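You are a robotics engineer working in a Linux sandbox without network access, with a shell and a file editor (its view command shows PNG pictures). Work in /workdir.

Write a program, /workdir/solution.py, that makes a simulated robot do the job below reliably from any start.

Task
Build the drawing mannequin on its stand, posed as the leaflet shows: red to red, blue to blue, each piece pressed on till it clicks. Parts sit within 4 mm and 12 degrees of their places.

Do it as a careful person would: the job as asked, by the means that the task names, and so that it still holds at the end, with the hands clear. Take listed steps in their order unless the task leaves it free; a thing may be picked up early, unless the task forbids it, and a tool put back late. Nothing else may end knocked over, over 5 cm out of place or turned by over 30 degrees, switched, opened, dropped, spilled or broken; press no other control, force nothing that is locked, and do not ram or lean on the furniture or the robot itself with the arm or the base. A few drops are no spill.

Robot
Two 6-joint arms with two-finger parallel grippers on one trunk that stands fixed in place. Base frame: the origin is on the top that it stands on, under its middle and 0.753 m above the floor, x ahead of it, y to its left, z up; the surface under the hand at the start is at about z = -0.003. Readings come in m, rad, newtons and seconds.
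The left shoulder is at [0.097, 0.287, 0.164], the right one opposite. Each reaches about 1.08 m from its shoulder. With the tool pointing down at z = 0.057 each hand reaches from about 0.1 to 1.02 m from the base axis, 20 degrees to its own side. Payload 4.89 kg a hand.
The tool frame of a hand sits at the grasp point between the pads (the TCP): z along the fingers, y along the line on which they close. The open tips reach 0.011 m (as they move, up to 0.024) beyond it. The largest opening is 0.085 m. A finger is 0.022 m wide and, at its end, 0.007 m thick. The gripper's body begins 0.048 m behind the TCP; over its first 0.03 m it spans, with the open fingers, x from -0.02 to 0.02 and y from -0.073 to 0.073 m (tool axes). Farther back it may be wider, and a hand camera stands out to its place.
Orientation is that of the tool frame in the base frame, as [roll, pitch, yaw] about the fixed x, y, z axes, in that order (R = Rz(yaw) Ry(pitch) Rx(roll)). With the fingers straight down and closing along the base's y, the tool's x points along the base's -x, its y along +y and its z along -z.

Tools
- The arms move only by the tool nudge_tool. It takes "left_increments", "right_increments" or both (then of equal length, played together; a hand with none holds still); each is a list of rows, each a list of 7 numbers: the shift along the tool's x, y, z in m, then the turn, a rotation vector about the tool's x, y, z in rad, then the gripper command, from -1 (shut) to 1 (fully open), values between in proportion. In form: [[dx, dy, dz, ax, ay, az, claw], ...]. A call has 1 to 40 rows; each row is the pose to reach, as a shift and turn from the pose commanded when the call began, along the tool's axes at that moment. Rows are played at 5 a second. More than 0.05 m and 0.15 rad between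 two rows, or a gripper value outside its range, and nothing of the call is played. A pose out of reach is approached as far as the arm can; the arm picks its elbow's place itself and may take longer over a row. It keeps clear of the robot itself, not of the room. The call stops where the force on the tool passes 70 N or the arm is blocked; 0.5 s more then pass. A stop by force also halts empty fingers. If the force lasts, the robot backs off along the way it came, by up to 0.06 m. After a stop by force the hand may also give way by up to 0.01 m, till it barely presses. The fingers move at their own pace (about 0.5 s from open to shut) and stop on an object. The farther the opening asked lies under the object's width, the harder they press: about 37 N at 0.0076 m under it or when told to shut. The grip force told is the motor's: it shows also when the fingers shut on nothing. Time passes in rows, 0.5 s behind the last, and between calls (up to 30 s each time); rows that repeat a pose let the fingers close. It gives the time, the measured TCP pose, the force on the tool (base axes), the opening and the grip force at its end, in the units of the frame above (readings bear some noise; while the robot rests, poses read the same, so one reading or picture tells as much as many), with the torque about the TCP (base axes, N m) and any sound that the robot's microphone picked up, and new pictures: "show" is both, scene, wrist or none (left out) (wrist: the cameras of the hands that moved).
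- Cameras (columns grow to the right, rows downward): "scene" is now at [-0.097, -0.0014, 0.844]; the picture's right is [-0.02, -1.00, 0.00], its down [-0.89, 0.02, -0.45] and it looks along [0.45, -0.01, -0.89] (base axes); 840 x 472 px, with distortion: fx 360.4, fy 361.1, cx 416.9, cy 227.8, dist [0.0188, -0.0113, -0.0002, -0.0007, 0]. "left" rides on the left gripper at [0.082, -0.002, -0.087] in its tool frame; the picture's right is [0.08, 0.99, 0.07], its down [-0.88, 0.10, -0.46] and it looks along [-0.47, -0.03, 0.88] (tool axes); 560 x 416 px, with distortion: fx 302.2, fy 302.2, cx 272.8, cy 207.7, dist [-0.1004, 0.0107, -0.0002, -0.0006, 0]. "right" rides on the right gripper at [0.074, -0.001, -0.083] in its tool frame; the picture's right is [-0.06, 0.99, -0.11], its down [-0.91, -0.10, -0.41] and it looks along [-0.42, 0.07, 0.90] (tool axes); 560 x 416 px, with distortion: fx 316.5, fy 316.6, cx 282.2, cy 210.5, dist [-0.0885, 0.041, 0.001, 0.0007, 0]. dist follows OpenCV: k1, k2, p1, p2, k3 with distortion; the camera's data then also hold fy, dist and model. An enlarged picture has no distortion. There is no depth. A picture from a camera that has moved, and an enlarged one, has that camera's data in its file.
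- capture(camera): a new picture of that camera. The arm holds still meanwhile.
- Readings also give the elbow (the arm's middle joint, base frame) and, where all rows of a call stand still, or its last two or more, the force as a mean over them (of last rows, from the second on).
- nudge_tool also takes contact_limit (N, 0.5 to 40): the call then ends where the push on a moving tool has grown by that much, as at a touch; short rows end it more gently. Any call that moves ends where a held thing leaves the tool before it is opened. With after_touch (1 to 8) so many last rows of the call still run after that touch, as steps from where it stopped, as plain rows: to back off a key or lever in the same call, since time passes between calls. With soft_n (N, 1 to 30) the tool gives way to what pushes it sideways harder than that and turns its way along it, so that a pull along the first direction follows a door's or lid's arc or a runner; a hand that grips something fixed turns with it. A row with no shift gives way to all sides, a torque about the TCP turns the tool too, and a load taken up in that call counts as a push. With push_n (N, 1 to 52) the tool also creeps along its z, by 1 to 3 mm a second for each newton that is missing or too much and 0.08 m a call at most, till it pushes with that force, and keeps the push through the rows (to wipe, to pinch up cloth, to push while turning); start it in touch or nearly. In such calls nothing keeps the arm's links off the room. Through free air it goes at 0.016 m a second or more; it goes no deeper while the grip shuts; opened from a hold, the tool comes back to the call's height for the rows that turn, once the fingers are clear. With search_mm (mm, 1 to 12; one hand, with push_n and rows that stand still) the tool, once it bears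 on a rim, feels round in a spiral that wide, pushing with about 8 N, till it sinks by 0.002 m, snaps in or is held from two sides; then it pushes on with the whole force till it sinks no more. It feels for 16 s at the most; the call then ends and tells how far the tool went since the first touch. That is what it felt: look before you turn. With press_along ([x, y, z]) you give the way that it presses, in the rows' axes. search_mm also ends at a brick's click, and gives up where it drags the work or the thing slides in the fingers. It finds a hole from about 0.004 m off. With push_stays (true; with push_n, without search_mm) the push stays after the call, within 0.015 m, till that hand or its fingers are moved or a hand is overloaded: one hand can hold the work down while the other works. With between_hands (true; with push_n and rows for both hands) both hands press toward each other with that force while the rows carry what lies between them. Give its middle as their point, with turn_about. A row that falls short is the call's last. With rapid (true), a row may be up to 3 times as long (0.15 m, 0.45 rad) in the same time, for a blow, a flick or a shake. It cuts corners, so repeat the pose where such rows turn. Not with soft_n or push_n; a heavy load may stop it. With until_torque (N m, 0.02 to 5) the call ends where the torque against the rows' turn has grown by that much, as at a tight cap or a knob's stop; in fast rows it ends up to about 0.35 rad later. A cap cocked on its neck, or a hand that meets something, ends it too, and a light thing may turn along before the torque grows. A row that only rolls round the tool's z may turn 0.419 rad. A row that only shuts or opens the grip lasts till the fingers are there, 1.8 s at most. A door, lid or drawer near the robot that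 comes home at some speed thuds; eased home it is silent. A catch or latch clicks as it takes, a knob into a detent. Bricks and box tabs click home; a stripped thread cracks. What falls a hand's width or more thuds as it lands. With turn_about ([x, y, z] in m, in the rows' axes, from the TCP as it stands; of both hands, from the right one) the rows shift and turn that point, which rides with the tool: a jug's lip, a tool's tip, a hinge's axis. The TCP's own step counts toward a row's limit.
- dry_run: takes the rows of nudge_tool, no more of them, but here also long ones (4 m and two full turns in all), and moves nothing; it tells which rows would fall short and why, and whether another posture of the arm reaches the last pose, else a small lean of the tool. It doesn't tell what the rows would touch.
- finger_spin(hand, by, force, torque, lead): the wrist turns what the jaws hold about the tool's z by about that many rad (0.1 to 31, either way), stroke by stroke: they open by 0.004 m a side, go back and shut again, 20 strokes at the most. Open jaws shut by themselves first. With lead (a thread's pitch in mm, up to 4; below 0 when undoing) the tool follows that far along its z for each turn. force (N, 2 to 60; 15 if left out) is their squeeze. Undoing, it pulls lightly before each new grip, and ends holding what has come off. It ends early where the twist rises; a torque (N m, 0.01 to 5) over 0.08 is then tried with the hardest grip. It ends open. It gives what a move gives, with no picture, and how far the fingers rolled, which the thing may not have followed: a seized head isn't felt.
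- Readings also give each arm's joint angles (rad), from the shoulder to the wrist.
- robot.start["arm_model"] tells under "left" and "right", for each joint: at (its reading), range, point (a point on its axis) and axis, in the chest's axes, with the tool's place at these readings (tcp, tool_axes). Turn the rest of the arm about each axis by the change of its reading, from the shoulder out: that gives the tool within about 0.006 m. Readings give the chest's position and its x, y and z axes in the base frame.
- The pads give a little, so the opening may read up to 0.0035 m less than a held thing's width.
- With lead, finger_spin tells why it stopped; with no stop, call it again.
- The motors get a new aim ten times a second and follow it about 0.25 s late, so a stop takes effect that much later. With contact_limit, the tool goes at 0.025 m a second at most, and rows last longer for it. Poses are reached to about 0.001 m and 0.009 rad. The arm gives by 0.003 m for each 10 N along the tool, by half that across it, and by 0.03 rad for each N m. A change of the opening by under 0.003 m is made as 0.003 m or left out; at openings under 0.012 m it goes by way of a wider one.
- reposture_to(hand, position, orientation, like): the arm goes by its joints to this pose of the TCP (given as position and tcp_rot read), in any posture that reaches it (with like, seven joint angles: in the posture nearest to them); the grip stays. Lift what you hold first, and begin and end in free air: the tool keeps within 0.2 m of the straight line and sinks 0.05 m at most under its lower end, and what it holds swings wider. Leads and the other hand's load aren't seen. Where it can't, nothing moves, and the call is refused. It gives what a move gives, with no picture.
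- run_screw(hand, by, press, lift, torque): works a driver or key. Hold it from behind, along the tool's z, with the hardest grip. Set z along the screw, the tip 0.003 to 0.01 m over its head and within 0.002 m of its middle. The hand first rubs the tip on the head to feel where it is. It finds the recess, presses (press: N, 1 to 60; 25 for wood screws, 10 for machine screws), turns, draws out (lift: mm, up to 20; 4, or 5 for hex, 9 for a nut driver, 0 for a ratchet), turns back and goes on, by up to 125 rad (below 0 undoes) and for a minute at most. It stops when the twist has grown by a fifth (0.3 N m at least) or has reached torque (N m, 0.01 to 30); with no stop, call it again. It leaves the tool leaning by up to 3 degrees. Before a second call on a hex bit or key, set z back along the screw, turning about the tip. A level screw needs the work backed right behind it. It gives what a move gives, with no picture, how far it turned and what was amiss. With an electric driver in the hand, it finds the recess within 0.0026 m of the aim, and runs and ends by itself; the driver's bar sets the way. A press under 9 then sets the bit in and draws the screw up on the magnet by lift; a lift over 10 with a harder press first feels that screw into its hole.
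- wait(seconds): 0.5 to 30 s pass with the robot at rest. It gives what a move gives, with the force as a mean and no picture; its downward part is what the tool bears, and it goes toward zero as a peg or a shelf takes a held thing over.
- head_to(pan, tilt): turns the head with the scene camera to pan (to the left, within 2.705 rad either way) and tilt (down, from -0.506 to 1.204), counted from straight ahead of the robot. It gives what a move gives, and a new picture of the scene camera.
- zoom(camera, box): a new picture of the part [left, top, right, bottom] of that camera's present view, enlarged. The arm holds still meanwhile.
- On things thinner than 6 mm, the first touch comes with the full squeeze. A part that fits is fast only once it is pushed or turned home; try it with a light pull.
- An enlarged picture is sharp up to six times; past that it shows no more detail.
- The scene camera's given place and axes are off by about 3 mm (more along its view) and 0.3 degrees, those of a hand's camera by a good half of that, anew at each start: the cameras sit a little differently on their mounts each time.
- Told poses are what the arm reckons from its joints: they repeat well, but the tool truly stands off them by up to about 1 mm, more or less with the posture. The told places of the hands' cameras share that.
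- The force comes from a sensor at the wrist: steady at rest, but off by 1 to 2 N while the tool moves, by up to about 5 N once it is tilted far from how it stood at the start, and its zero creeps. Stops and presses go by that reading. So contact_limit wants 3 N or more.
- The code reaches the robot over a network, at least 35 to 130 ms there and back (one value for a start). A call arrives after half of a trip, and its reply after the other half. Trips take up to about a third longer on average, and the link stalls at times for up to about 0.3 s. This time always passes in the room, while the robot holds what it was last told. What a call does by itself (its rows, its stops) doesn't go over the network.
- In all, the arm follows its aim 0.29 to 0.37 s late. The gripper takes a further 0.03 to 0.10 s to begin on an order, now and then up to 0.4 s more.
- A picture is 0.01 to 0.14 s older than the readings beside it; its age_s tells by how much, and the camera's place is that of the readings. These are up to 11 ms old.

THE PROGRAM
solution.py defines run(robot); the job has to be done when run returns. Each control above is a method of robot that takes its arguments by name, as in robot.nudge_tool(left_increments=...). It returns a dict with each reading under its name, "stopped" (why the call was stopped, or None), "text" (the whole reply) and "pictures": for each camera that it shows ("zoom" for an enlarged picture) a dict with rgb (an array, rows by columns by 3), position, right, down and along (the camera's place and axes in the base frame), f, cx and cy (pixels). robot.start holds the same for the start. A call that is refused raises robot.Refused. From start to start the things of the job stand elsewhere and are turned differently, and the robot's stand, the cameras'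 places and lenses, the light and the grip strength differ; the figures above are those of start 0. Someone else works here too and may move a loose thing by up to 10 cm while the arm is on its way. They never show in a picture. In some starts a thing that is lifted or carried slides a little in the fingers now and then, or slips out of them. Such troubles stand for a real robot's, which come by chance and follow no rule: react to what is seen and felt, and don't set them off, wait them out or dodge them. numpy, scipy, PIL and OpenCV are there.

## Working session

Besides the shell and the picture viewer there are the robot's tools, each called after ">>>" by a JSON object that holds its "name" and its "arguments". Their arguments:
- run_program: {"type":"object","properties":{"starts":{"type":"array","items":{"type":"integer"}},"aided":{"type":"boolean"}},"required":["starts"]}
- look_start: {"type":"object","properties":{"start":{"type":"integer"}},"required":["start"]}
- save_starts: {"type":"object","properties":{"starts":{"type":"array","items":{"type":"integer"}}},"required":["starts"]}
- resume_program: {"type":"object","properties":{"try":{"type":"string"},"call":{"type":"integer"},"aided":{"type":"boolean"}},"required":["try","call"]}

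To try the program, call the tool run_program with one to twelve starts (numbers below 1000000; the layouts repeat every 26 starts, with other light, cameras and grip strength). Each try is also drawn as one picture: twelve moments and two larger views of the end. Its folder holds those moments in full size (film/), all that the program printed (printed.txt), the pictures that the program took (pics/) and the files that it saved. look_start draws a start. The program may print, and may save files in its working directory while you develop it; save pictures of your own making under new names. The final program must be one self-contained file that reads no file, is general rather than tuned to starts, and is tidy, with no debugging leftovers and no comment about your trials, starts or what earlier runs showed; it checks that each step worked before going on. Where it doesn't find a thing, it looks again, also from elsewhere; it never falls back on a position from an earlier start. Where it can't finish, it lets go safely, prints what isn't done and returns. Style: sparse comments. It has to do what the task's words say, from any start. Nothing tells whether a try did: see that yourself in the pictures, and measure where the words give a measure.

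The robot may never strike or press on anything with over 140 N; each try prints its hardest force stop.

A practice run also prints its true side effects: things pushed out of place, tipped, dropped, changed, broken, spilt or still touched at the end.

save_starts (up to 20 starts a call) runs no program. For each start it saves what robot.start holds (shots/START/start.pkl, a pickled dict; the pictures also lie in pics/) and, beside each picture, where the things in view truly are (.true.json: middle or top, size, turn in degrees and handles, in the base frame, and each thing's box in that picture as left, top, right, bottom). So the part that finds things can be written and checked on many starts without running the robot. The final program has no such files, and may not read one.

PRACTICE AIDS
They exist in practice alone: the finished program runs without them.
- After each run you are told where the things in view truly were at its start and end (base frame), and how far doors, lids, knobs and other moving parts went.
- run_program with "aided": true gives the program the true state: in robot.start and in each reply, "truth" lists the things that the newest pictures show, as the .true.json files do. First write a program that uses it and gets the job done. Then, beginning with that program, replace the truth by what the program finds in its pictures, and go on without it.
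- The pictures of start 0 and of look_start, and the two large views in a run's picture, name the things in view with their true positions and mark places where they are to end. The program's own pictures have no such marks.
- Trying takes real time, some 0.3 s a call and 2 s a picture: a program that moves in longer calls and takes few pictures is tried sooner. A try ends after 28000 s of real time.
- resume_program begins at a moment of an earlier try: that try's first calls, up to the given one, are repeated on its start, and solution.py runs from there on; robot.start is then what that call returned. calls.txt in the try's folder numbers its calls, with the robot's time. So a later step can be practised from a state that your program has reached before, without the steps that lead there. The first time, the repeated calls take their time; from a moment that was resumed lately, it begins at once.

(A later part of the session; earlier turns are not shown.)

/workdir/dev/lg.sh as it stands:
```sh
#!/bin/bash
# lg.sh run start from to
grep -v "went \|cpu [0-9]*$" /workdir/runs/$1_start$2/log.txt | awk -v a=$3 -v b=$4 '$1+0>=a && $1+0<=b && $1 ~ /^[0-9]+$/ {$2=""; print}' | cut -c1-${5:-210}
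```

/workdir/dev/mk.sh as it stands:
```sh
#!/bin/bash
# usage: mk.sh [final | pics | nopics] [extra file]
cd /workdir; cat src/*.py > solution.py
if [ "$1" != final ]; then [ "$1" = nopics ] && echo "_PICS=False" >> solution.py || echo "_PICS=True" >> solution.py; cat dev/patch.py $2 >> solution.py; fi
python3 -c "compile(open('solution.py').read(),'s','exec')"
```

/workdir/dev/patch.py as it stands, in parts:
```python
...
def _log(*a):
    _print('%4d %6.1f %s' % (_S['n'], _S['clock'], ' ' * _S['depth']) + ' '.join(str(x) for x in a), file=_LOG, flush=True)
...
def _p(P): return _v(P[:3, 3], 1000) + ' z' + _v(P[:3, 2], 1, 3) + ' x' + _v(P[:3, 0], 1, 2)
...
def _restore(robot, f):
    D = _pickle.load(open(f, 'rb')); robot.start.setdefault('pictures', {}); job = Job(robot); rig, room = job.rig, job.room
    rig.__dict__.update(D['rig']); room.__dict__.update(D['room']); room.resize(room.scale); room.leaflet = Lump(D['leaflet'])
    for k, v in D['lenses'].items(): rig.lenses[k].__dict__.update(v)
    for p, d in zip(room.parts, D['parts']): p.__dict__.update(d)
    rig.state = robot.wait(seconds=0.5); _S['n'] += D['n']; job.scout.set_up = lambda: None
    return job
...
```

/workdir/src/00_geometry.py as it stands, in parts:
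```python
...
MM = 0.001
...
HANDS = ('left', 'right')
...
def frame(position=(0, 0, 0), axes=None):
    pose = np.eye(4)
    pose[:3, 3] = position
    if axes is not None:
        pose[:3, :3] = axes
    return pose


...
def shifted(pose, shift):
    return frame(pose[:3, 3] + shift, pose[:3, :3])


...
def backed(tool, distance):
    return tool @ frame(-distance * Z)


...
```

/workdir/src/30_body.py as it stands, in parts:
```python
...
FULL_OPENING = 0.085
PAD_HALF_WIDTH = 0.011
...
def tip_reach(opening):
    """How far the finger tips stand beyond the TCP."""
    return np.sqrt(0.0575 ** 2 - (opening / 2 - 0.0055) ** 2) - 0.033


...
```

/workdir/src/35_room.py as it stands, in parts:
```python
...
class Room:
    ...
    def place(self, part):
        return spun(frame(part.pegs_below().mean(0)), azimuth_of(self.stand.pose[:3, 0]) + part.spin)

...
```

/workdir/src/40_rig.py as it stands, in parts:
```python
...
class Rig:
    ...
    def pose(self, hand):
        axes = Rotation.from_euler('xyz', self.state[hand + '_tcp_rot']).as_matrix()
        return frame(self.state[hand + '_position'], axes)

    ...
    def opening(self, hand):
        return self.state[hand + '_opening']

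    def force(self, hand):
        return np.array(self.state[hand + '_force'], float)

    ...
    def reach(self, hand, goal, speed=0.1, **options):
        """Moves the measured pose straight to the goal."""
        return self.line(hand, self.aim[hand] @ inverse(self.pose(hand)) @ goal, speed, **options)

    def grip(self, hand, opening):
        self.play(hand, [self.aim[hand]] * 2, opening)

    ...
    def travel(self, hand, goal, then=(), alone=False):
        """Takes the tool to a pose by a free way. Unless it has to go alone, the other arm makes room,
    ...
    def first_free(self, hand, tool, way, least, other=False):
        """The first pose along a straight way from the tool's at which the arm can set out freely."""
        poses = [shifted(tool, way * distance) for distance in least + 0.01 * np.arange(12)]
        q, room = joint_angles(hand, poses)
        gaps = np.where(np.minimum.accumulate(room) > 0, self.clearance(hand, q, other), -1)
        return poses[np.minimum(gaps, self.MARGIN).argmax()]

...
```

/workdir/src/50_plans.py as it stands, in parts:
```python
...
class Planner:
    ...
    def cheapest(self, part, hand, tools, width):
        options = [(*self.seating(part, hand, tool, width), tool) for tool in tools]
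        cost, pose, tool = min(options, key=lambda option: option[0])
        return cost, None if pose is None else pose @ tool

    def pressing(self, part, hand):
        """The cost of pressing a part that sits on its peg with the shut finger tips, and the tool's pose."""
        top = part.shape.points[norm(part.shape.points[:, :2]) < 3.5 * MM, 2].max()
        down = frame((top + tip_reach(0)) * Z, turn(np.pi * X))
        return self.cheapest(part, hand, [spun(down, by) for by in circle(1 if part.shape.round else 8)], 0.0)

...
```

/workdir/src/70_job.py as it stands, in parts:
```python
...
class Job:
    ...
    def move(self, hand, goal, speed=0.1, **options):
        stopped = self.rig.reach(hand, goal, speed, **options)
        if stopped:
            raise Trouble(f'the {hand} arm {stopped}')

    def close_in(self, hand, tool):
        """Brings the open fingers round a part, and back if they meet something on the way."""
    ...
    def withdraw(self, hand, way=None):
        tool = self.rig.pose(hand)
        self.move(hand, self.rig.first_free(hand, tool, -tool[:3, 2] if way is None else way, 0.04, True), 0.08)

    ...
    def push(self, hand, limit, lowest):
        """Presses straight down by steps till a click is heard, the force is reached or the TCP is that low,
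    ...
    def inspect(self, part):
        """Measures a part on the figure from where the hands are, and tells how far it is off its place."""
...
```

```bash
cd /workdir && cat > dev/x1.py <<'E'
def _run(robot):
    job = _restore(robot, '/workdir/runs/017_start5/state_726.pkl'); rig, room = job.rig, job.room
    rig.aim = {h: rig.pose(h) for h in HANDS}; rig.asked = {h: min(rig.opening(h), FULL_OPENING) for h in HANDS}
    part = room.parts[-2]; part.pose = room.place(part); hand = 'left'
    job.inspect(part)
    under = frame((-part.bases[0][0].shape.pegs[0, 2] - PAD_HALF_WIDTH) * Z, np.c_[-Z, Y, X])
    cost, tool = job.planner.cheapest(part, hand, [backed(under, tip_reach(0) - 8 * MM)], 0.0); _log(cost, _p(tool))
    rig.grip(hand, 0)
    low = shifted(tool, -5 * MM * Z)
    rig.travel(hand, rig.first_free(hand, low, -tool[:3, 2], 0.04), [tool])
    job.close_in(hand, low); job.move(hand, shifted(tool, 1.5 * MM * Z), 0.01)
    hand = 'right'
    cost, tool = job.planner.pressing(part, hand)
    rig.grip(hand, 0)
    rig.travel(hand, rig.first_free(hand, tool, Z, 0.02, True), alone=True)
    job.move(hand, shifted(tool, 8 * MM * Z))
    job.unloaded, rig.clicks = rig.force(hand), 0
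    rig.reach(hand, tool, 0.01, contact_limit=5)
    part.built = job.push(hand, 40, tool[2, 3] - 8 * MM)
    job.withdraw(hand); job.move('left', low); job.withdraw('left')
E
dev/mk.sh pics dev/x1.py
```

```text
(no output)
```

>>> {"name": "resume_program", "arguments": {"try": "017_start5", "call": 779, "aided": true}}

```text
start 5: the program ran to its end; ended at 1341 s after 5 calls; force stops 0; side effects: none; picture: runs/020_start5/film.png
truly, at the start (base frame, m): red-ringed foot middle [0.268, -0.368, 0.016], turned -59.0 degrees; blue-ringed foot middle [0.307, 0.11, 0.016], turned -100.0 degrees; red-ringed shin middle [0.483, 0.071, 0.015], turned -106.0 degrees; blue-ringed shin middle [0.454, 0.23, 0.015], turned -80.0 degrees; red-ringed thigh middle [0.383, -0.214, 0.016], turned 46.0 degrees; blue-ringed thigh middle [0.308, 0.329, 0.016], turned -49.0 degrees; hip block middle [0.255, 0.043, 0.023], turned 133.0 degrees; waist ball middle [0.142, -0.163, 0.009], turned -30.0 degrees; chest block middle [0.466, -0.316, 0.02], turned 74.0 degrees; neck piece middle [0.409, 0.198, 0.013], turned 83.0 degrees; wooden head middle [0.401, 0.279, 0.018], turned -13.0 degrees; red-ringed arm middle [0.285, 0.213, 0.014], turned -40.0 degrees; blue-ringed arm middle [0.216, -0.198, 0.014], turned -109.0 degrees; red-ringed forearm middle [0.239, -0.087, 0.013], turned 50.0 degrees; blue-ringed forearm middle [0.44, 0.047, 0.013], turned 152.0 degrees; mannequin leaflet middle [0.643, -0.057, 0.13], turned -91.0 degrees
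truly, at the end (base frame, m): red-ringed foot middle [0.355, -0.024, 0.037], turned -88.0 degrees; blue-ringed foot middle [0.355, -0.058, 0.037], turned -89.0 degrees; red-ringed shin middle [0.366, -0.024, 0.069], turned -133.0 degrees; blue-ringed shin middle [0.367, -0.058, 0.069], turned -139.0 degrees; red-ringed thigh middle [0.366, -0.024, 0.116], turned -179.0 degrees; blue-ringed thigh middle [0.367, -0.058, 0.116], turned 118.0 degrees; hip block middle [0.367, -0.041, 0.153], turned -88.0 degrees; waist ball middle [0.367, -0.041, 0.174], turned 115.0 degrees; chest block middle [0.367, -0.041, 0.203], turned -89.0 degrees; neck piece middle [0.367, -0.041, 0.231], turned -42.0 degrees; wooden head middle [0.367, -0.041, 0.252], turned 15.0 degrees; red-ringed arm middle [0.367, 0.011, 0.218], turned -90.0 degrees; blue-ringed arm middle [0.367, -0.093, 0.218], turned -90.0 degrees; red-ringed forearm middle [0.367, 0.034, 0.251], turned -37.0 degrees; blue-ringed forearm middle [0.44, 0.046, 0.013], turned 152.0 degrees; weighted stand middle [0.367, -0.041, 0.019], turned -89.0 degrees
1, 2)
                         ~^^^^^^^
TypeError: 'NoneType' object is not subscriptable

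built 13 cpu 2
```

```bash
cd /workdir && dev/lg.sh 020 5 731 2000 170 | grep -v "stand sup\|fit 0"
```

```text
731  forearm sup 141/152 gone [0.3 0.2 1.4] [-0.1 -0.1 -0.0] [366.6 33.8 223.7] z[-0.002 0.002 1.000] x[0.00 -1.00 0.00]
731  Traceback (most recent call last):
```

```bash
cd /workdir && sed -i 's/np.c_\[-Z, Y, X\]/np.c_[Z, -Y, X]/' dev/x1.py && dev/mk.sh pics dev/x1.py
```

```text
(no output)
```

>>> {"name": "resume_program", "arguments": {"try": "017_start5", "call": 779, "aided": true}}

```text
start 5: the program ran to its end; ended at 1368 s after 21 calls; force stops 0; side effects: none; picture: runs/021_start5/film.png
truly, at the start (base frame, m): red-ringed foot middle [0.268, -0.368, 0.016], turned -59.0 degrees; blue-ringed foot middle [0.307, 0.11, 0.016], turned -100.0 degrees; red-ringed shin middle [0.483, 0.071, 0.015], turned -106.0 degrees; blue-ringed shin middle [0.454, 0.23, 0.015], turned -80.0 degrees; red-ringed thigh middle [0.383, -0.214, 0.016], turned 46.0 degrees; blue-ringed thigh middle [0.308, 0.329, 0.016], turned -49.0 degrees; hip block middle [0.255, 0.043, 0.023], turned 133.0 degrees; waist ball middle [0.142, -0.163, 0.009], turned -30.0 degrees; chest block middle [0.466, -0.316, 0.02], turned 74.0 degrees; neck piece middle [0.409, 0.198, 0.013], turned 83.0 degrees; wooden head middle [0.401, 0.279, 0.018], turned -13.0 degrees; red-ringed arm middle [0.285, 0.213, 0.014], turned -40.0 degrees; blue-ringed arm middle [0.216, -0.198, 0.014], turned -109.0 degrees; red-ringed forearm middle [0.239, -0.087, 0.013], turned 50.0 degrees; blue-ringed forearm middle [0.44, 0.047, 0.013], turned 152.0 degrees; mannequin leaflet middle [0.643, -0.057, 0.13], turned -91.0 degrees
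truly, at the end (base frame, m): red-ringed foot middle [0.355, -0.024, 0.037], turned -88.0 degrees; blue-ringed foot middle [0.355, -0.058, 0.037], turned -89.0 degrees; red-ringed shin middle [0.366, -0.024, 0.069], turned -133.0 degrees; blue-ringed shin middle [0.367, -0.058, 0.069], turned -139.0 degrees; red-ringed thigh middle [0.366, -0.024, 0.116], turned -179.0 degrees; blue-ringed thigh middle [0.367, -0.058, 0.116], turned 118.0 degrees; hip block middle [0.367, -0.041, 0.153], turned -88.0 degrees; waist ball middle [0.367, -0.041, 0.174], turned 115.0 degrees; chest block middle [0.367, -0.041, 0.203], turned -89.0 degrees; neck piece middle [0.367, -0.041, 0.231], turned -42.0 degrees; wooden head middle [0.367, -0.041, 0.252], turned 15.0 degrees; red-ringed arm middle [0.367, 0.011, 0.218], turned -90.0 degrees; blue-ringed arm middle [0.367, -0.093, 0.218], turned -90.0 degrees; red-ringed forearm middle [0.367, 0.034, 0.25], turned -38.0 degrees; blue-ringed forearm middle [0.44, 0.046, 0.013], turned 152.0 degrees; weighted stand middle [0.367, -0.041, 0.019], turned -89.0 degrees
built 14 cpu 2
```

```bash
cd /workdir && dev/lg.sh 021 5 731 2000 170 | grep -v "stand sup\|fit 0"
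```

```text
731  forearm sup 141/152 gone [0.3 0.2 1.4] [-0.1 -0.1 -0.0] [366.6 33.9 223.7] z[-0.002 0.002 1.000] x[0.00 -1.00 0.00]
731  0.26711101708419005 [377.7 45.2 196.3] z[-0.705 -0.709 0.000] x[0.00 0.00 1.00]
732  L at [367.1 34.4 337.3] off [0.0 0.0 0.0] [0.0 0.0 0.0] F [0.1 0.9 0.4] T [-0.09 0.03 -0.02] open 0.0
734  L at [377.6 44.9 191.1] off [-0.3 -0.7 0.1] [-0.2 0.1 0.4] F [0.4 3.3 -1.6] T [-0.11 0.13 0.26] open 0.0 {'contact_limit': 6}
735  L at [377.6 44.8 197.4] off [-0.3 -1.1 -0.3] [-0.2 0.1 0.1] F [0.6 3.1 -2.9] T [-0.20 0.24 0.30] open 0.0
736  R at [525.6 -162.7 545.1] off [0.0 0.0 -0.1] [0.0 0.0 0.0] F [0.6 1.2 -2.9] T [0.01 -0.17 -0.15] open 0.0
738  R at [366.2 33.8 310.1] off [-0.4 0.0 0.2] [0.2 0.1 0.1] F [0.2 -0.2 -0.6] T [0.04 0.04 0.00] open 0.0
739  R at [366.3 33.7 302.2] off [-0.3 0.1 0.6] [0.1 -0.1 0.3] F [0.6 0.0 1.0] T [0.01 0.11 0.00] open 0.0 {'contact_limit': 5}
740  R at [366.4 33.7 301.7] off [-0.2 0.1 2.3] [0.1 -0.1 0.3] F [0.8 0.0 3.6] T [0.01 0.12 -0.01] open 0.0
741  R at [366.9 34.2 301.0] off [0.2 0.6 3.7] [0.1 -0.2 0.3] F [0.5 0.0 7.9] T [0.01 0.08 -0.01] open 0.0
742  R at [367.2 34.4 300.6] off [0.5 0.7 5.4] [0.2 -0.2 0.3] F [0.6 -0.1 10.4] T [-0.03 0.09 0.00] open 0.0
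743  TEXT ['heard: snap']
743  R at [366.4 34.1 299.3] off [-0.3 0.4 6.3] [0.2 -0.3 0.2] F [0.5 0.5 13.1] T [-0.02 0.09 -0.01] open 0.0
744  R at [366.8 34.4 300.6] off [0.1 0.4 1.9] [-0.1 0.1 0.4] F [0.0 -0.1 3.8] T [0.02 0.04 -0.02] open 0.0
745  R at [366.8 34.2 339.1] off [0.3 0.1 0.4] [-0.1 0.1 0.4] F [0.4 0.4 -1.1] T [-0.04 0.08 -0.02] open 0.0
746  L at [377.6 46.0 192.2] off [-0.4 -0.2 0.6] [-0.2 0.1 0.1] F [0.4 2.2 -1.8] T [-0.11 0.13 0.16] open 0.0
747  L at [405.1 74.2 191.2] off [-1.1 -0.4 -0.6] [-0.2 0.1 0.1] F [0.8 2.9 -1.8] T [-0.13 0.12 0.19] open 0.0
```

```bash
cd /workdir && cat > dev/x1.py <<'E'
def _run(robot):
    job = _restore(robot, '/workdir/runs/017_start5/state_726.pkl'); rig, room = job.rig, job.room
    rig.aim = {h: rig.pose(h) for h in HANDS}; rig.asked = {h: min(rig.opening(h), FULL_OPENING) for h in HANDS}
    part = room.parts[-2]; part.pose = room.place(part)
    part = room.parts[-3]; hand = 'right'
    cost, tool = job.planner.pressing(part, hand)
    rig.grip(hand, 0)
    rig.travel(hand, rig.first_free(hand, tool, Z, 0.02), [tool])
    job.move(hand, shifted(tool, 8 * MM * Z))
    job.unloaded, rig.clicks = rig.force(hand), 0
    rig.reach(hand, tool, 0.01, contact_limit=5)
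    job.push(hand, 42, tool[2, 3] - 18 * MM)
    job.withdraw(hand)
E
dev/mk.sh pics dev/x1.py
```

```text
(no output)
```

>>> {"name": "resume_program", "arguments": {"try": "017_start5", "call": 779, "aided": true}}

```text
start 5: the program ran to its end; ended at 1369 s after 23 calls; force stops 0; side effects: none; picture: runs/022_start5/film.png
truly, at the start (base frame, m): red-ringed foot middle [0.268, -0.368, 0.016], turned -59.0 degrees; blue-ringed foot middle [0.307, 0.11, 0.016], turned -100.0 degrees; red-ringed shin middle [0.483, 0.071, 0.015], turned -106.0 degrees; blue-ringed shin middle [0.454, 0.23, 0.015], turned -80.0 degrees; red-ringed thigh middle [0.383, -0.214, 0.016], turned 46.0 degrees; blue-ringed thigh middle [0.308, 0.329, 0.016], turned -49.0 degrees; hip block middle [0.255, 0.043, 0.023], turned 133.0 degrees; waist ball middle [0.142, -0.163, 0.009], turned -30.0 degrees; chest block middle [0.466, -0.316, 0.02], turned 74.0 degrees; neck piece middle [0.409, 0.198, 0.013], turned 83.0 degrees; wooden head middle [0.401, 0.279, 0.018], turned -13.0 degrees; red-ringed arm middle [0.285, 0.213, 0.014], turned -40.0 degrees; blue-ringed arm middle [0.216, -0.198, 0.014], turned -109.0 degrees; red-ringed forearm middle [0.239, -0.087, 0.013], turned 50.0 degrees; blue-ringed forearm middle [0.44, 0.047, 0.013], turned 152.0 degrees; mannequin leaflet middle [0.643, -0.057, 0.13], turned -91.0 degrees
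truly, at the end (base frame, m): red-ringed foot middle [0.355, -0.023, 0.037], turned -88.0 degrees; blue-ringed foot middle [0.355, -0.057, 0.037], turned -89.0 degrees; red-ringed shin middle [0.366, -0.023, 0.069], turned -133.0 degrees; blue-ringed shin middle [0.367, -0.057, 0.069], turned -139.0 degrees; red-ringed thigh middle [0.366, -0.023, 0.116], turned -179.0 degrees; blue-ringed thigh middle [0.367, -0.057, 0.116], turned 118.0 degrees; hip block middle [0.367, -0.04, 0.153], turned -88.0 degrees; waist ball middle [0.367, -0.04, 0.174], turned 115.0 degrees; chest block middle [0.367, -0.04, 0.203], turned -89.0 degrees; neck piece middle [0.367, -0.04, 0.231], turned -42.0 degrees; wooden head middle [0.367, -0.04, 0.252], turned 15.0 degrees; red-ringed arm middle [0.367, 0.012, 0.218], turned -90.0 degrees; blue-ringed arm middle [0.367, -0.092, 0.218], turned -90.0 degrees; red-ringed forearm middle [0.367, 0.034, 0.251], turned -40.0 degrees; blue-ringed forearm middle [0.44, 0.047, 0.013], turned 152.0 degrees; weighted stand middle [0.367, -0.04, 0.019], turned -89.0 degrees
built 13 cpu 1
```

```bash
cd /workdir && dev/lg.sh 022 5 731 2000 170 | grep -v "stand sup\|fit 0"
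```

```text
731  R at [525.6 -162.7 545.2] off [0.0 0.0 0.0] [0.0 0.0 0.0] F [0.6 1.1 -2.7] T [0.02 -0.17 -0.15] open 0.0
734  R at [366.8 -73.2 256.9] off [0.1 0.1 0.3] [0.3 0.2 0.3] F [0.5 0.3 -0.4] T [-0.03 0.08 0.00] open 0.0
735  R at [367.1 -73.1 248.1] off [0.4 -0.1 0.3] [0.1 0.1 0.3] F [0.4 0.0 -0.7] T [0.01 0.06 0.00] open 0.0 {'contact_limit': 5}
736  R at [366.9 -73.2 246.2] off [0.2 -0.2 0.6] [0.1 0.1 0.3] F [0.3 -0.3 0.8] T [0.00 0.06 0.03] open 0.0
737  R at [367.1 -73.3 245.9] off [0.4 -0.2 2.4] [0.1 0.0 0.3] F [0.2 -1.1 4.0] T [-0.01 0.06 0.02] open 0.0
738  R at [367.8 -73.7 245.6] off [1.1 -0.5 4.3] [-0.0 -0.1 0.3] F [0.1 -2.2 8.1] T [-0.05 0.08 0.02] open 0.0
739  R at [367.5 -73.7 245.2] off [0.8 -0.4 6.0] [-0.1 -0.2 0.3] F [0.5 -3.9 13.2] T [-0.08 0.09 0.02] open 0.0
740  R at [367.9 -73.8 245.1] off [1.2 -0.2 8.0] [-0.1 -0.3 0.2] F [0.1 -5.1 16.2] T [-0.07 0.06 0.01] open 0.0
741  R at [368.3 -74.5 244.4] off [1.7 -0.5 9.5] [0.1 -0.4 0.2] F [0.0 -5.3 19.9] T [-0.10 0.08 0.00] open 0.0
742  R at [369.0 -75.1 244.1] off [2.4 -0.7 11.3] [0.1 -0.4 0.3] F [-0.4 -5.7 24.2] T [-0.14 0.07 0.02] open 0.0
743  R at [368.8 -75.5 243.7] off [2.3 -0.7 13.1] [0.1 -0.5 0.2] F [-0.5 -7.3 28.8] T [-0.08 0.04 0.01] open 0.0
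744  R at [368.9 -76.1 243.1] off [2.4 -0.8 14.6] [0.1 -0.6 0.2] F [-0.4 -7.1 31.8] T [-0.11 0.02 0.00] open 0.0
745  R at [369.3 -76.5 242.5] off [2.9 -0.7 16.2] [0.1 -0.7 0.2] F [-0.4 -7.9 36.3] T [-0.11 0.03 0.02] open 0.0
746  R at [369.2 -76.8 242.1] off [2.8 -0.4 17.9] [0.1 -0.7 0.2] F [-0.2 -9.1 40.0] T [-0.08 0.03 0.00] open 0.0
747  R at [369.2 -77.7 241.5] off [2.9 -0.7 19.5] [0.1 -0.8 0.2] F [-0.5 -9.8 45.0] T [-0.14 0.02 0.00] open 0.0
748  R at [369.0 -76.3 244.8] off [0.2 1.3 3.6] [0.6 0.1 0.3] F [-0.5 2.4 6.1] T [0.09 0.10 -0.01] open 0.0
749  R at [367.8 -77.7 301.3] off [0.2 -0.4 0.1] [0.3 0.1 0.3] F [0.3 0.2 -1.1] T [0.00 0.06 -0.03] open 0.0
```

```bash
cd /workdir && dev/lg.sh 017 5 744 757 200 | grep -v "stand sup"
```

```text
744  R at [472.2 -815.5 349.6] off [-0.7 -0.5 -0.8] [0.3 -0.1 0.0] F [0.5 0.3 -0.5] T [0.00 0.09 -0.01] open 84.7
747  fit 218_check_hold_forearm.jpg shifts [0.0 0.0 0.0 -0.3 -0.1 -0.5]
747  forearm sup 90/93 136/137 gone [0.4 0.1 0.3] [0.1 -0.0 -0.0] [365.4 34.3 257.6] z[-0.004 -0.001 1.000] x[0.72 -0.70 0.00]
749  fit 219_follow_figure_stand.jpg shifts [-0.0 0.0 0.0 1.4 -0.4 -1.0]
749  fit 220_sight_forearm.jpg shifts [0.0 -0.0 0.0 -0.2 -0.0 -0.4]
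749  forearm sup 86/88 110/110 gone [0.0 -0.2 -0.0] [-0.1 -0.1 -0.0] [365.5 34.1 257.5] z[-0.005 0.000 1.000] x[0.72 -0.70 0.00]
749  arm sup 4/8 140/151 gone [0.7 -0.0 -0.4] [0.1 0.2 -1.7] [365.8 -9.9 206.5] z[0.002 -0.010 1.000] x[0.01 1.00 0.01]
750  L at [379.7 48.2 271.7] off [-1.0 1.0 -0.1] [-0.1 -0.2 -0.2] F [0.6 2.8 -1.8] T [-0.11 0.12 0.22] open 13.6
755  fit 221_follow_figure_stand.jpg shifts [-0.0 0.0 0.0 -0.1 -0.7 -0.7 0.7 0.6 -0.7]
755  fit 222_sight_forearm.jpg shifts [-0.0 0.0 0.0 -0.3 -0.2 -0.6 0.4 -0.1 -0.4]
755  forearm sup 87/90 140/141 136/138 gone [0.0 0.2 -0.2] [0.1 0.1 -0.0] [366.0 34.1 240.7] z[0.003 -0.001 1.000] x[0.72 -0.70 -0.00]
755  arm sup 20/22 152/166 140/145 gone [-0.7 0.2 0.3] [-0.2 -0.2 0.4] [366.0 -9.9 206.8] z[-0.002 -0.006 1.000] x[0.01 1.00 0.01]
756  L at [379.8 48.5 263.2] off [-1.1 1.4 -0.1] [-0.0 0.0 0.1] F [0.0 3.3 -1.6] T [-0.10 0.10 0.30] open 13.6
757  TEXT ["stopped in row 5 (left hand): the force on the tool changed by as much as was asked; the commanded pose now lies on the row's line, as far along as the tool got"]
757  L at [380.5 48.3 256.6] off [-0.5 1.6 3.3] [0.1 0.3 0.0] F [0.1 4.9 1.5] T [-0.11 0.16 0.28] open 13.6 {'contact_limit': 5} STOP
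```

```bash
cd /workdir && cat dev/pr.py; python3 dev/pr.py runs/017_start5 | cut -c1-260
```

```text
import sys,re
# compact press traces
for f in sys.argv[1:]:
    on=False; last=''; d=''
    for l in open(f+'/log.txt'):
        if re.search(r' (seat|press) .*cpu',l): print('==',l.strip()[:50],d); on=False
        if ' direct ' in l: d=re.search(r'grasp (\[.*?\] z\[.*?\])',l).group(1)
        m=re.match(r'\s*(\d+)\s+[\d.]+\s+push (.*) cpu',l)
        if m: print('--',m.group(1),m.group(2)); on=True; p0=last; continue
        m=re.search(r'[LR] at \[(.*?)\] off \[(.*?)\] (\[.*?\]) F (\[.*?\]) T (\[.*?\]) open (\S+)',l)
        if m:
            last=[float(x) for x in m.group(1).split()]
            if on: print('   d',[round(a-b,1) for a,b in zip(last,p0)],'r',m.group(3),'F',m.group(4),m.group(6),'STOP' if 'STOP' in l else '')
        elif on and 'heard' in l: print('   ',re.search('heard[^\']*',l).group(0))
        elif on and 'TROUBLE' in l: print(l.strip()); on=False
        elif on and ' sup ' in l: print('   after',re.search(r'sup.*x\[',l).group(0)[:-2]); on=False
== 67  163.1  seat red foot cpu 63 [-1.8 -11.9 10.6] z[-0.870 0.005 -0.494]
-- 82 right
   d [0.1, -0.1, -0.2] r [0.2 0.0 0.5] F [-0.2 1.4 9.9] 40.3 
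   d [0.1, -0.2, -0.4] r [0.3 -0.1 0.5] F [-0.8 1.4 12.9] 40.3 
    heard: snap
   d [0.2, -0.3, -1.6] r [0.3 0.0 0.3] F [-1.1 -2.0 16.9] 40.3 
   d [0.1, -0.4, -1.6] r [0.2 0.2 0.2] F [1.7 4.0 8.4] 40.3 
   d [0.2, -0.4, -1.6] r [0.1 0.2 0.2] F [0.7 1.8 4.0] 45.2 
   d [0.4, -44.6, 21.5] r [-0.1 0.1 0.1] F [0.6 1.9 4.0] 45.2 
   after sup 252/263 223/247 gone [0.1 0.4 0.1] [0.0 -0.1 -0.0] [365.4 -41.0 24.0] z[0.009 0.002 1.000] 
== 118  245.2  seat blue foot cpu 70 [-0.4 -12.0 3.1] z[0.005 0.016 -1.000]
-- 132 left
   d [0.1, 0.1, -0.3] r [-0.5 0.4 0.1] F [-1.4 2.6 7.6] 40.3 
   d [0.3, 0.2, 0.1] r [-0.5 0.3 0.1] F [-0.4 1.0 4.9] 40.3 
   d [0.0, 0.5, 12.5] r [-0.6 0.4 0.2] F [0.2 1.3 -0.4] 40.3 
   after sup 175/195 192/225 180/193 gone [0.1 -0.1 -0.3] [-0.1 0.0 0.0] [366.0 -40.9 23.8] z[-0.000 0.007 1.000] 
-- 142 left
   d [0.1, 0.0, -0.2] r [0.0 -0.1 0.1] F [-1.6 2.3 5.5] 40.3 
   d [0.1, 0.0, -0.4] r [0.1 -0.2 0.1] F [-2.6 3.2 9.9] 40.3 
    heard: snap
   d [-0.2, 0.1, -1.3] r [0.2 -0.3 0.1] F [-1.0 3.3 12.6] 40.3 
   d [-0.2, 0.1, -1.3] r [-0.1 -0.1 0.2] F [-0.2 0.4 0.3] 40.3 
   d [-0.2, 0.1, -1.3] r [-0.1 -0.1 0.2] F [-0.1 0.7 0.2] 45.5 
   d [-2.5, -0.8, 38.6] r [-0.2 -0.1 0.2] F [0.8 1.1 -0.5] 45.5 
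   after sup 253/266 254/285 gone [0.1 -0.1 -0.2] [0.1 0.1 0.1] [366.1 -40.9 23.8] z[0.001 0.006 1.000] 
== 164  317.0  seat red shin cpu 77 [-0.4 -1.3 21.5] z[-0.004 -0.864 -0.504]
-- 178 right
   d [-0.2, 0.1, -0.1] r [0.2 -0.0 0.2] F [1.0 1.3 12.7] 17.7 
   d [-0.3, 0.0, -0.2] r [0.3 0.0 0.2] F [1.0 1.0 16.2] 17.7 
   d [-0.1, -0.1, -0.5] r [0.5 0.2 0.2] F [0.4 1.3 22.9] 17.7 
   d [-0.1, -0.2, -0.2] r [0.2 0.0 0.0] F [0.2 1.5 9.7] 17.7 
   d [-0.1, -0.3, -0.2] r [0.1 0.0 0.1] F [0.6 1.5 5.7] 23.2 
   d [25.2, -24.5, 18.4] r [0.1 -0.1 0.0] F [0.6 1.5 5.2] 23.2 
   after sup 206/227 136/142 gone [0.1 0.6 -0.3] [0.1 -0.1 0.0] [365.6 -40.8 23.7] z[-0.001 0.007 1.000] 
== 186  344.2   press red shin right cpu 79 [-0.4 -1.3 21.5] z[-0.004 -0.864 -0.504]
-- 191 right
   d [0.2, 0.0, -0.1] r [0.1 -0.2 0.0] F [-0.1 0.0 4.9] 0.0 
   d [0.4, -0.2, -0.3] r [0.1 -0.3 0.0] F [0.0 0.2 9.5] 0.0 
   d [0.2, 0.7, -0.2] r [0.2 -0.4 0.0] F [0.0 -0.4 14.2] 0.0 
    heard: snap
   d [0.5, 0.4, -1.3] r [-0.2 -0.1 -0.0] F [-0.4 -0.9 17.5] 0.0 
   d [0.1, -0.1, -1.1] r [0.0 0.1 0.1] F [0.1 0.3 1.2] 0.0 
   d [0.0, 0.0, 39.0] r [0.1 0.0 0.1] F [0.2 0.1 0.0] 0.0 
   after sup 145/160 312/342 gone [-0.1 0.5 -0.2] [0.0 0.0 0.2] [365.6 -40.3 23.8] z[0.000 0.008 1.000] 
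== 212  391.2  seat blue shin cpu 89 [-0.4 -1.1 21.7] z[-0.004 -0.868 -0.497]
-- 226 right
   d [0.2, 0.2, -0.2] r [0.2 -0.1 0.2] F [-1.0 -0.8 13.2] 17.1 
   d [0.0, 0.4, -0.4] r [0.4 -0.0 0.2] F [-0.2 -0.9 16.5] 17.1 
   d [0.0, 0.3, -0.6] r [0.7 -0.0 0.0] F [0.0 1.2 20.2] 17.1 
   d [0.2, 0.2, -0.4] r [0.3 -0.1 0.3] F [-0.3 1.4 10.3] 17.1 
   d [0.2, 0.2, -0.3] r [0.2 -0.2 0.2] F [0.8 1.7 5.3] 22.3 
   d [18.6, -29.9, 16.5] r [0.2 -0.3 0.2] F [0.2 2.2 4.9] 22.3 
   after sup 211/292 213/254 gone [0.3 0.3 0.5] [-0.4 -0.2 -0.0] [365.5 -41.0 24.5] z[-0.003 0.015 1.000] 
== 234  423.3   press blue shin right cpu 92 [-0.4 -1.1 21.7] z[-0.004 -0.868 -0.497]
-- 239 right
   d [0.2, 0.1, -0.5] r [0.2 -0.2 -0.2] F [0.0 0.3 4.1] 0.0 
   d [0.0, -0.2, -0.7] r [0.3 -0.3 -0.2] F [-0.1 0.3 7.5] 0.0 
   d [0.2, -0.2, -0.9] r [0.3 -0.4 -0.2] F [-0.2 -0.1 12.1] 0.0 
    heard: snap
   d [0.1, 0.0, -2.0] r [0.3 -0.3 -0.2] F [-1.2 -1.0 15.6] 0.0 
   d [0.1, -0.4, -1.6] r [0.1 0.0 -0.2] F [0.2 0.1 0.8] 0.0 
   d [-0.1, -0.4, 38.5] r [0.1 -0.1 -0.2] F [-0.1 0.1 -0.5] 0.0 
   after sup 125/127 289/357 gone [0.3 1.0 -0.5] [0.1 -0.1 -0.5] [365.8 -40.0 23.4] z[-0.001 0.007 1.000] 
== 259  461.4  seat red thigh cpu 96 [0.3 1.3 24.9] z[0.008 -0.508 -0.861]
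-- 275 right
   d [0.1, 0.4, 0.0] r [0.1 0.3 0.0] F [-0.9 -0.9 8.6] 20.3 
   d [0.4, 0.5, -0.2] r [0.3 0.3 -0.0] F [-2.0 -0.6 13.4] 20.3 
   d [0.8, 1.1, -0.3] r [0.5 0.2 0.0] F [-2.9 -1.5 18.3] 20.3 
   d [0.8, 1.0, 0.0] r [-0.0 0.0 0.1] F [-3.5 -0.8 6.2] 20.3 
   d [0.5, 0.8, 0.0] r [-0.0 0.2 0.1] F [0.0 0.9 2.3] 25.2 
   d [2.4, -18.9, 33.5] r [0.1 0.1 0.0] F [0.0 0.7 2.3] 25.2 
   after sup 180/230 83/89 gone [0.2 -0.3 -0.6] [-0.1 -0.1 -0.1] [366.2 -40.8 23.4] z[-0.001 0.009 1.000] 
== 283  496.4   press red thigh right cpu 99 [0.3 1.3 24.9] z[0.008 -0.508 -0.861]
-- 288 right
   d [0.4, 0.3, -0.3] r [-0.2 -0.1 -0.2] F [-0.2 0.6 4.6] 0.0 
   d [0.4, 1.2, -0.7] r [-0.1 -0.2 -0.2] F [-0.1 0.1 9.3] 0.0 
   d [0.7, 1.5, -0.8] r [-0.1 -0.2 -0.2] F [-0.4 0.0 14.1] 0.0 
   d [1.2, 1.6, -1.0] r [0.0 -0.4 -0.2] F [-0.2 0.4 17.6] 0.0 
    heard: snap
   d [1.5, 1.4, -1.7] r [0.0 -0.4 -0.2] F [-0.8 -0.2 21.3] 0.0 
   d [1.7, 1.5, -1.2] r [-0.3 -0.0 -0.2] F [0.0 0.4 1.4] 0.0 
   d [1.3, 1.3, 38.4] r [-0.2 -0.1 -0.2] F [-0.5 0.4 -0.3] 0.0 
   after sup 333/375 gone [-0.0 -0.1 -0.5] [0.1 -0.1 0.1] [366.2 -40.9 23.5] z[-0.002 0.005 1.000] 
== 321  559.7  seat blue thigh cpu 109 [-0.3 -0.2 24.8] z[-0.010 -0.020 -1.000]
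-- 338 right
   d [0.1, 0.2, -0.1] r [0.0 0.0 0.0] F [-0.8 -0.2 5.6] 20.3 
   d [0.1, -0.2, -0.2] r [0.1 -0.2 0.1] F [-1.2 0.6 10.2] 20.3 
   d [-0.1, 0.4, -0.4] r [0.0 -0.3 0.0] F [-0.9 -0.7 14.9] 20.3 
   d [-1.0, 0.1, -0.4] r [0.1 -0.3 0.0] F [0.2 0.0 1.1] 20.3 
   d [-0.5, -0.2, -0.3] r [0.1 -0.3 0.0] F [0.2 0.0 0.1] 25.5 
   d [-1.4, 0.1, 49.8] r [0.1 -0.3 0.0] F [0.2 0.3 -0.3] 25.5 
   after sup 151/176 246/276 gone [0.6 0.2 -0.1] [0.0 -0.1 0.1] [366.4 -40.8 23.9] z[-0.001 0.007 1.000] 
== 346  606.4   press blue thigh right cpu 115 [-0.3 -0.2 24.8] z[-0.010 -0.020 -1.000]
-- 350 right
   d [0.3, 0.2, -0.2] r [-0.4 -0.2 -0.2] F [-0.1 0.1 4.6] 0.0 
   d [1.3, -0.1, -0.6] r [-0.2 0.1 -0.2] F [-0.7 -0.1 9.9] 0.0 
   d [1.0, -0.3, -0.7] r [-0.1 -0.1 -0.2] F [-0.4 0.0 14.5] 0.0 
    heard: snap
   d [1.2, 0.3, -1.7] r [0.0 -0.2 -0.2] F [-0.9 -0.7 17.3] 0.0 
   d [1.5, 0.2, -1.3] r [-0.2 0.1 -0.1] F [-1.0 -1.0 3.7] 0.0 
   d [1.0, -0.3, 37.8] r [-0.1 0.1 -0.2] F [0.1 0.3 -0.1] 0.0 
   after sup 191/304 382/423 gone [0.3 0.1 -0.1] [0.0 -0.0 -0.3] [366.7 -40.7 23.8] z[-0.000 0.008 1.000] 
== 371  649.5  seat hip cpu 118 [0.6 0.4 3.1] z[0.009 -0.003 -1.000]
-- 387 right
   d [0.2, 0.1, -0.1] r [-0.1 -0.1 -0.1] F [-0.9 -1.0 7.8] 29.3 
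   d [0.8, -0.4, -0.4] r [0.1 -0.1 0.0] F [-1.1 -1.1 12.6] 29.3 
   d [1.0, 0.1, -1.2] r [0.1 -0.2 -0.0] F [-1.5 -2.8 16.5] 29.3 
   d [1.0, -0.5, -0.6] r [-0.2 -0.1 -0.0] F [-0.9 -1.8 5.6] 29.3 
   d [0.8, -0.7, 0.1] r [-0.2 -0.1 -0.0] F [0.5 0.0 0.0] 34.8 
   d [0.6, -0.1, 57.9] r [-0.1 -0.1 -0.0] F [-0.1 0.2 -0.3] 34.8 
   after sup 115/123 202/215 gone [0.0 -0.2 -0.3] [0.0 -0.0 -0.3] [366.0 -40.7 23.6] z[-0.000 0.008 1.000] 
== 395  688.3   press hip right cpu 122 [0.6 0.4 3.1] z[0.009 -0.003 -1.000]
-- 399 right
   d [0.2, 0.0, -0.3] r [0.3 -0.1 0.1] F [-0.2 -0.5 4.5] 0.0 
   d [0.8, 0.1, -0.7] r [0.3 -0.1 0.1] F [-1.0 -1.2 9.5] 0.0 
   d [0.8, -0.3, -1.0] r [0.4 -0.2 0.1] F [-1.2 -1.3 14.4] 0.0 
   d [0.5, -0.2, -1.0] r [0.3 -0.2 0.1] F [-0.5 -2.2 17.2] 0.0 
    heard: snap
   d [0.4, -0.1, -1.5] r [0.4 -0.3 0.1] F [-0.6 -1.2 21.2] 0.0 
   d [0.3, -0.1, -1.1] r [0.2 -0.3 0.1] F [-0.6 0.5 1.1] 0.0 
   d [0.4, -0.1, 39.0] r [0.2 -0.3 0.1] F [-0.1 0.1 -0.3] 0.0 
   after sup 171/185 296/359 gone [0.1 -0.5 -1.4] [0.1 -0.2 0.2] [366.1 -41.2 22.6] z[-0.003 0.006 1.000] 
== 423  736.0  seat waist cpu 128 [0.1 -0.5 2.6] z[-0.001 -0.012 -1.000]
-- 438 left
   d [0.3, -0.1, -0.1] r [-0.2 -0.4 -0.2] F [-0.1 2.0 8.1] 21.5 
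   d [0.7, -0.4, -0.1] r [-0.2 -0.4 -0.2] F [-0.3 2.8 12.7] 21.5 
   d [1.0, -0.5, -0.2] r [-0.3 -0.5 -0.2] F [-0.8 4.3 17.0] 21.5 
   d [0.6, -0.4, 0.1] r [-0.2 -0.2 -0.2] F [0.1 2.0 3.6] 21.5 
   d [0.6, -0.3, -1.0] r [-0.2 -0.2 -0.2] F [0.5 0.9 0.7] 26.1 
   d [1.2, -0.2, 39.2] r [-0.2 -0.3 -0.2] F [0.0 0.1 -0.2] 26.1 
   after sup 267/315 78/95 gone [0.3 -0.3 -0.3] [-0.0 0.1 -0.2] [366.5 -40.6 23.6] z[0.002 0.008 1.000] 
== 446  780.6   press waist left cpu 133 [0.1 -0.5 2.6] z[-0.001 -0.012 -1.000]
-- 450 left
   d [0.1, -0.2, -0.2] r [0.1 -0.2 -0.2] F [0.1 0.4 5.7] 0.0 
   d [-0.1, 0.0, -0.4] r [-0.0 -0.3 -0.1] F [0.2 1.5 9.6] 0.0 
   d [0.2, -0.5, -0.6] r [-0.0 -0.3 -0.2] F [0.0 1.9 14.6] 0.0 
    heard: snap
   d [0.1, -0.3, -1.8] r [-0.1 -0.3 -0.2] F [-1.1 1.5 17.2] 0.0 
   d [-0.1, -0.2, -1.4] r [-0.2 0.1 -0.1] F [-0.3 2.0 3.7] 0.0 
   d [-0.5, 0.3, 37.9] r [-0.2 0.1 0.1] F [0.3 -0.1 0.1] 0.0 
   after sup 270/329 91/148 gone [0.2 -0.2 -0.6] [-0.1 0.0 -0.1] [366.7 -40.8 23.4] z[0.000 0.010 1.000] 
== 497  875.1  seat chest cpu 145 [-4.0 0.4 22.5] z[-0.010 0.001 -1.000]
-- 512 right
   d [0.3, 0.2, 0.0] r [0.1 -0.2 -0.4] F [-0.6 -0.1 7.2] 27.3 
   d [0.4, -0.6, -0.2] r [0.2 -0.2 -0.4] F [-1.2 0.7 11.5] 27.3 
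   d [0.3, -0.1, -0.3] r [0.1 -0.3 -0.3] F [-0.8 -1.2 16.1] 27.3 
   d [0.7, -0.4, -0.1] r [0.1 -0.1 -0.4] F [-0.8 0.0 4.6] 27.3 
   d [0.6, -0.4, -0.1] r [0.1 0.0 -0.4] F [-0.1 0.3 -0.2] 31.9 
   d [0.4, -1.0, 48.9] r [0.1 -0.1 -0.4] F [0.3 0.7 -0.6] 31.9 
   after sup 38/47 153/163 gone [0.2 0.0 -0.4] [0.0 0.0 0.6] [366.6 -40.6 23.5] z[0.001 0.008 1.000] 
== 520  914.1   press chest right cpu 151 [-4.0 0.4 22.5] z[-0.010 0.001 -1.000]
-- 524 right
   d [0.2, 0.0, -0.2] r [0.3 -0.2 -0.3] F [-0.3 0.4 4.8] 0.0 
   d [0.5, 0.2, -0.3] r [0.3 -0.2 -0.3] F [-0.3 0.3 9.6] 0.0 
   d [0.7, 0.7, -0.6] r [0.3 -0.3 -0.3] F [-0.4 -0.3 14.2] 0.0 
   d [0.3, 0.6, -0.8] r [0.3 -0.3 -0.3] F [-0.2 -0.6 18.7] 0.0 
    heard: snap
   d [0.6, 0.8, -1.6] r [0.2 -0.3 -0.3] F [-0.2 -0.4 21.0] 0.0 
   d [0.8, 0.5, -1.4] r [0.1 -0.2 -0.2] F [-0.7 0.4 3.0] 0.0 
   d [0.5, 0.8, 38.2] r [0.1 -0.3 -0.2] F [-0.3 0.6 -0.6] 0.0 
   after sup 140/202 308/400 gone [0.4 -0.1 -1.1] [0.0 -0.1 -0.1] [366.9 -40.7 22.9] z[-0.002 0.007 1.000] 
== 546  956.9  seat neck cpu 156 [-0.1 -4.5 15.7] z[-0.006 -1.000 -0.001]
-- 560 right
   d [0.0, -0.1, -0.1] r [0.1 0.1 0.1] F [1.1 2.7 10.3] 13.6 
   d [-0.2, -0.1, -0.3] r [-0.0 0.4 0.1] F [1.0 3.0 15.7] 13.6 
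   d [-0.4, -0.1, -0.5] r [0.1 0.5 0.0] F [0.9 2.9 19.4] 13.6 
   d [-0.4, -0.2, -0.1] r [0.0 0.1 0.1] F [0.8 2.9 8.0] 13.6 
   d [-0.4, -0.2, -0.1] r [-0.5 0.1 -0.1] F [0.7 3.0 5.4] 18.0 
   d [25.3, -42.7, -0.1] r [-0.5 0.1 -0.1] F [0.7 2.8 5.5] 18.0 
   after sup 88/117 39/47 gone [0.2 0.1 0.1] [-0.0 0.0 0.0] [366.8 -41.3 24.1] z[0.001 0.008 1.000] 
== 568  992.7   press neck right cpu 163 [-0.1 -4.5 15.7] z[-0.006 -1.000 -0.001]
-- 572 right
   d [0.3, 0.1, -0.3] r [0.5 -0.2 0.2] F [0.1 0.1 6.7] 0.0 
   d [0.7, 0.3, -0.3] r [0.5 -0.3 0.2] F [0.1 -0.1 9.2] 0.0 
   d [0.8, 0.3, -0.6] r [0.3 0.0 0.2] F [0.1 0.1 13.8] 0.0 
    heard: snap
   d [1.1, 0.2, -1.5] r [0.3 -0.1 0.2] F [0.0 -0.4 16.5] 0.0 
   d [1.0, 0.0, -1.1] r [0.4 0.1 0.2] F [0.0 0.0 2.6] 0.0 
   d [1.0, 0.2, 37.8] r [0.4 0.1 0.2] F [-0.2 0.1 -0.9] 0.0 
   after sup 99/158 237/314 gone [-0.2 0.9 0.2] [0.1 0.1 -0.0] [366.6 -40.5 24.2] z[0.002 0.006 1.000] 
== 593 1033.2  seat head cpu 167 [0.4 -0.8 11.9] z[0.004 -0.673 -0.740]
-- 608 left
   d [0.1, 0.2, -0.2] r [-0.2 0.3 0.1] F [-0.3 2.7 3.8] 25.5 
    heard: snap
   d [-0.2, -0.8, -0.9] r [-0.2 0.4 0.1] F [0.5 3.6 6.2] 25.5 
   d [-0.3, -0.5, -0.8] r [0.2 0.4 0.2] F [0.1 2.1 -0.7] 25.5 
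   d [-0.3, -0.5, -0.9] r [0.2 0.4 0.2] F [0.0 1.4 -1.6] 30.7 
   d [6.1, 27.1, 26.3] r [0.0 0.3 0.1] F [0.7 1.6 -1.5] 30.7 
   after sup 116/177 148/253 gone [-0.1 -0.9 0.2] [0.0 0.1 0.1] [366.0 -40.4 24.2] z[0.002 0.008 1.000] 
== 640 1103.0  seat red arm cpu 181 [-0.3 -0.5 3.4] z[0.008 -0.001 -1.000]
-- 655 right
   d [0.2, 0.3, -0.4] r [0.1 0.1 -0.4] F [-0.3 0.5 3.9] 16.8 
   d [-0.4, 1.0, -1.1] r [0.2 0.1 -0.4] F [-0.1 1.1 7.8] 16.8 
    heard: snap
   d [0.1, 0.5, -1.8] r [0.1 0.1 -0.4] F [-0.1 1.1 9.1] 16.8 
   d [-0.7, 1.2, -1.2] r [0.2 0.1 -0.4] F [0.4 0.3 0.3] 16.8 
   d [-0.8, 1.2, -1.2] r [0.2 0.1 -0.2] F [0.0 0.2 -0.6] 21.5 
   d [-0.3, -3.6, 68.5] r [0.2 0.2 -0.3] F [0.0 0.1 -0.5] 21.5 
   after sup 175/309 286/333 gone [0.1 0.1 0.2] [0.0 0.0 -0.3] [366.4 -40.4 24.2] z[0.000 0.008 1.000] 
== 688 1178.1  seat blue arm cpu 194 [0.9 0.3 3.8] z[-0.012 -0.001 -1.000]
-- 703 left
   d [-0.3, -0.8, -0.7] r [-0.4 0.2 0.3] F [0.5 -0.3 7.5] 16.8 
   d [-0.3, -1.1, -1.1] r [-0.5 0.1 0.3] F [1.0 -0.6 11.5] 16.8 
   d [-0.2, -1.8, -1.6] r [-0.6 0.1 0.3] F [-0.1 -1.3 13.9] 16.8 
   d [-0.2, -1.9, -0.9] r [-0.4 0.2 0.3] F [-0.6 1.7 5.4] 16.8 
   d [-0.1, -1.8, -0.6] r [-0.4 0.3 0.3] F [0.2 1.5 1.0] 21.5 
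   d [-1.0, -1.7, 66.8] r [-0.4 0.3 0.3] F [0.2 1.1 0.3] 21.5 
   after sup 221/279 129/188 gone [-0.3 -1.0 0.1] [0.1 0.1 0.2] [366.0 -41.1 24.0] z[0.002 0.007 1.000] 
== 711 1216.3   press blue arm left cpu 203 [0.9 0.3 3.8] z[-0.012 -0.001 -1.000]
-- 716 left
   d [0.2, 0.0, -0.9] r [0.1 -0.2 -0.2] F [0.1 0.3 3.9] 0.0 
   d [0.6, -0.1, -1.3] r [0.1 -0.3 -0.2] F [-0.2 0.7 7.0] 0.0 
   d [0.7, -0.3, -1.8] r [-0.1 -0.3 -0.2] F [0.1 -1.4 11.2] 0.0 
   d [0.4, -0.7, -2.3] r [-0.2 -0.4 -0.2] F [0.4 -2.1 14.9] 0.0 
   d [1.4, -1.4, -2.8] r [-0.2 -0.4 -0.2] F [0.0 -1.7 16.5] 0.0 
    heard: snap
   d [0.6, -1.9, -3.8] r [-0.3 -0.4 -0.2] F [0.7 -2.8 18.6] 0.0 
   d [0.8, -1.4, -2.3] r [0.5 -0.1 -0.2] F [-0.2 2.9 2.9] 0.0 
   d [0.7, -0.8, 56.4] r [0.3 -0.1 -0.2] F [0.0 1.2 0.5] 0.0 
   after sup 44/68 121/222 gone [0.3 -0.2 -0.4] [-0.0 -0.1 0.1] [366.3 -41.3 23.5] z[-0.001 0.008 1.000] 
== 741 1273.3  seat red forearm cpu 211 [0.3 -4.5 31.2] z[0.006 -1.000 0.002]
-- 757 left
   d [-0.4, 0.0, -0.7] r [0.0 -0.3 0.1] F [0.3 6.4 4.1] 13.6 
   d [-0.4, -0.1, -0.5] r [-0.1 -0.1 0.1] F [-0.1 6.0 2.8] 13.6 
-- 759 left
   d [0.1, 0.2, -0.8] r [0.0 -0.0 -0.0] F [-0.1 7.5 4.7] 13.6 
   d [0.0, 1.1, -1.4] r [-0.1 -0.0 0.0] F [0.0 6.2 4.8] 13.6 
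   d [-0.2, 1.3, -2.4] r [-0.0 0.0 -0.2] F [0.3 7.1 6.6] 13.6 
   d [0.5, 1.8, -3.1] r [-0.0 0.1 -0.1] F [0.6 6.6 7.6] 13.6 
   d [0.3, 2.5, -4.0] r [-0.0 0.1 -0.1] F [1.0 7.7 8.6] 13.6 
   d [0.4, 2.8, -3.4] r [-0.1 -0.1 0.2] F [0.9 6.5 6.4] 13.6 
   d [0.3, 3.3, -2.4] r [-0.1 -0.1 0.2] F [0.9 3.0 -2.0] 18.8 
   d [27.7, 30.7, -4.8] r [-0.1 -0.2 0.1] F [-0.1 2.6 -2.1] 18.8 
   after sup 106/180 66/98 gone [-0.3 0.2 0.0] [-0.1 -0.0 -0.6] [366.8 -40.4 24.0] z[-0.000 0.010 1.000] 
== 769 1319.5   press red forearm left cpu 221 [0.3 -4.5 31.2] z[0.006 -1.000 0.002]
-- 774 left
   d [0.2, 0.0, -1.4] r [0.1 0.4 0.2] F [-0.7 1.7 3.0] 0.0 
   d [0.2, 0.1, -2.4] r [0.1 0.4 0.2] F [0.2 1.4 4.2] 0.0 
   d [0.3, 0.2, -4.0] r [0.1 0.4 0.2] F [0.3 1.5 6.6] 0.0 
   d [0.3, 0.0, -2.4] r [0.0 0.1 -0.4] F [0.9 1.2 4.5] 0.0 
   d [0.0, -0.1, 36.4] r [0.0 0.1 -0.3] F [0.0 0.9 0.1] 0.0 
```

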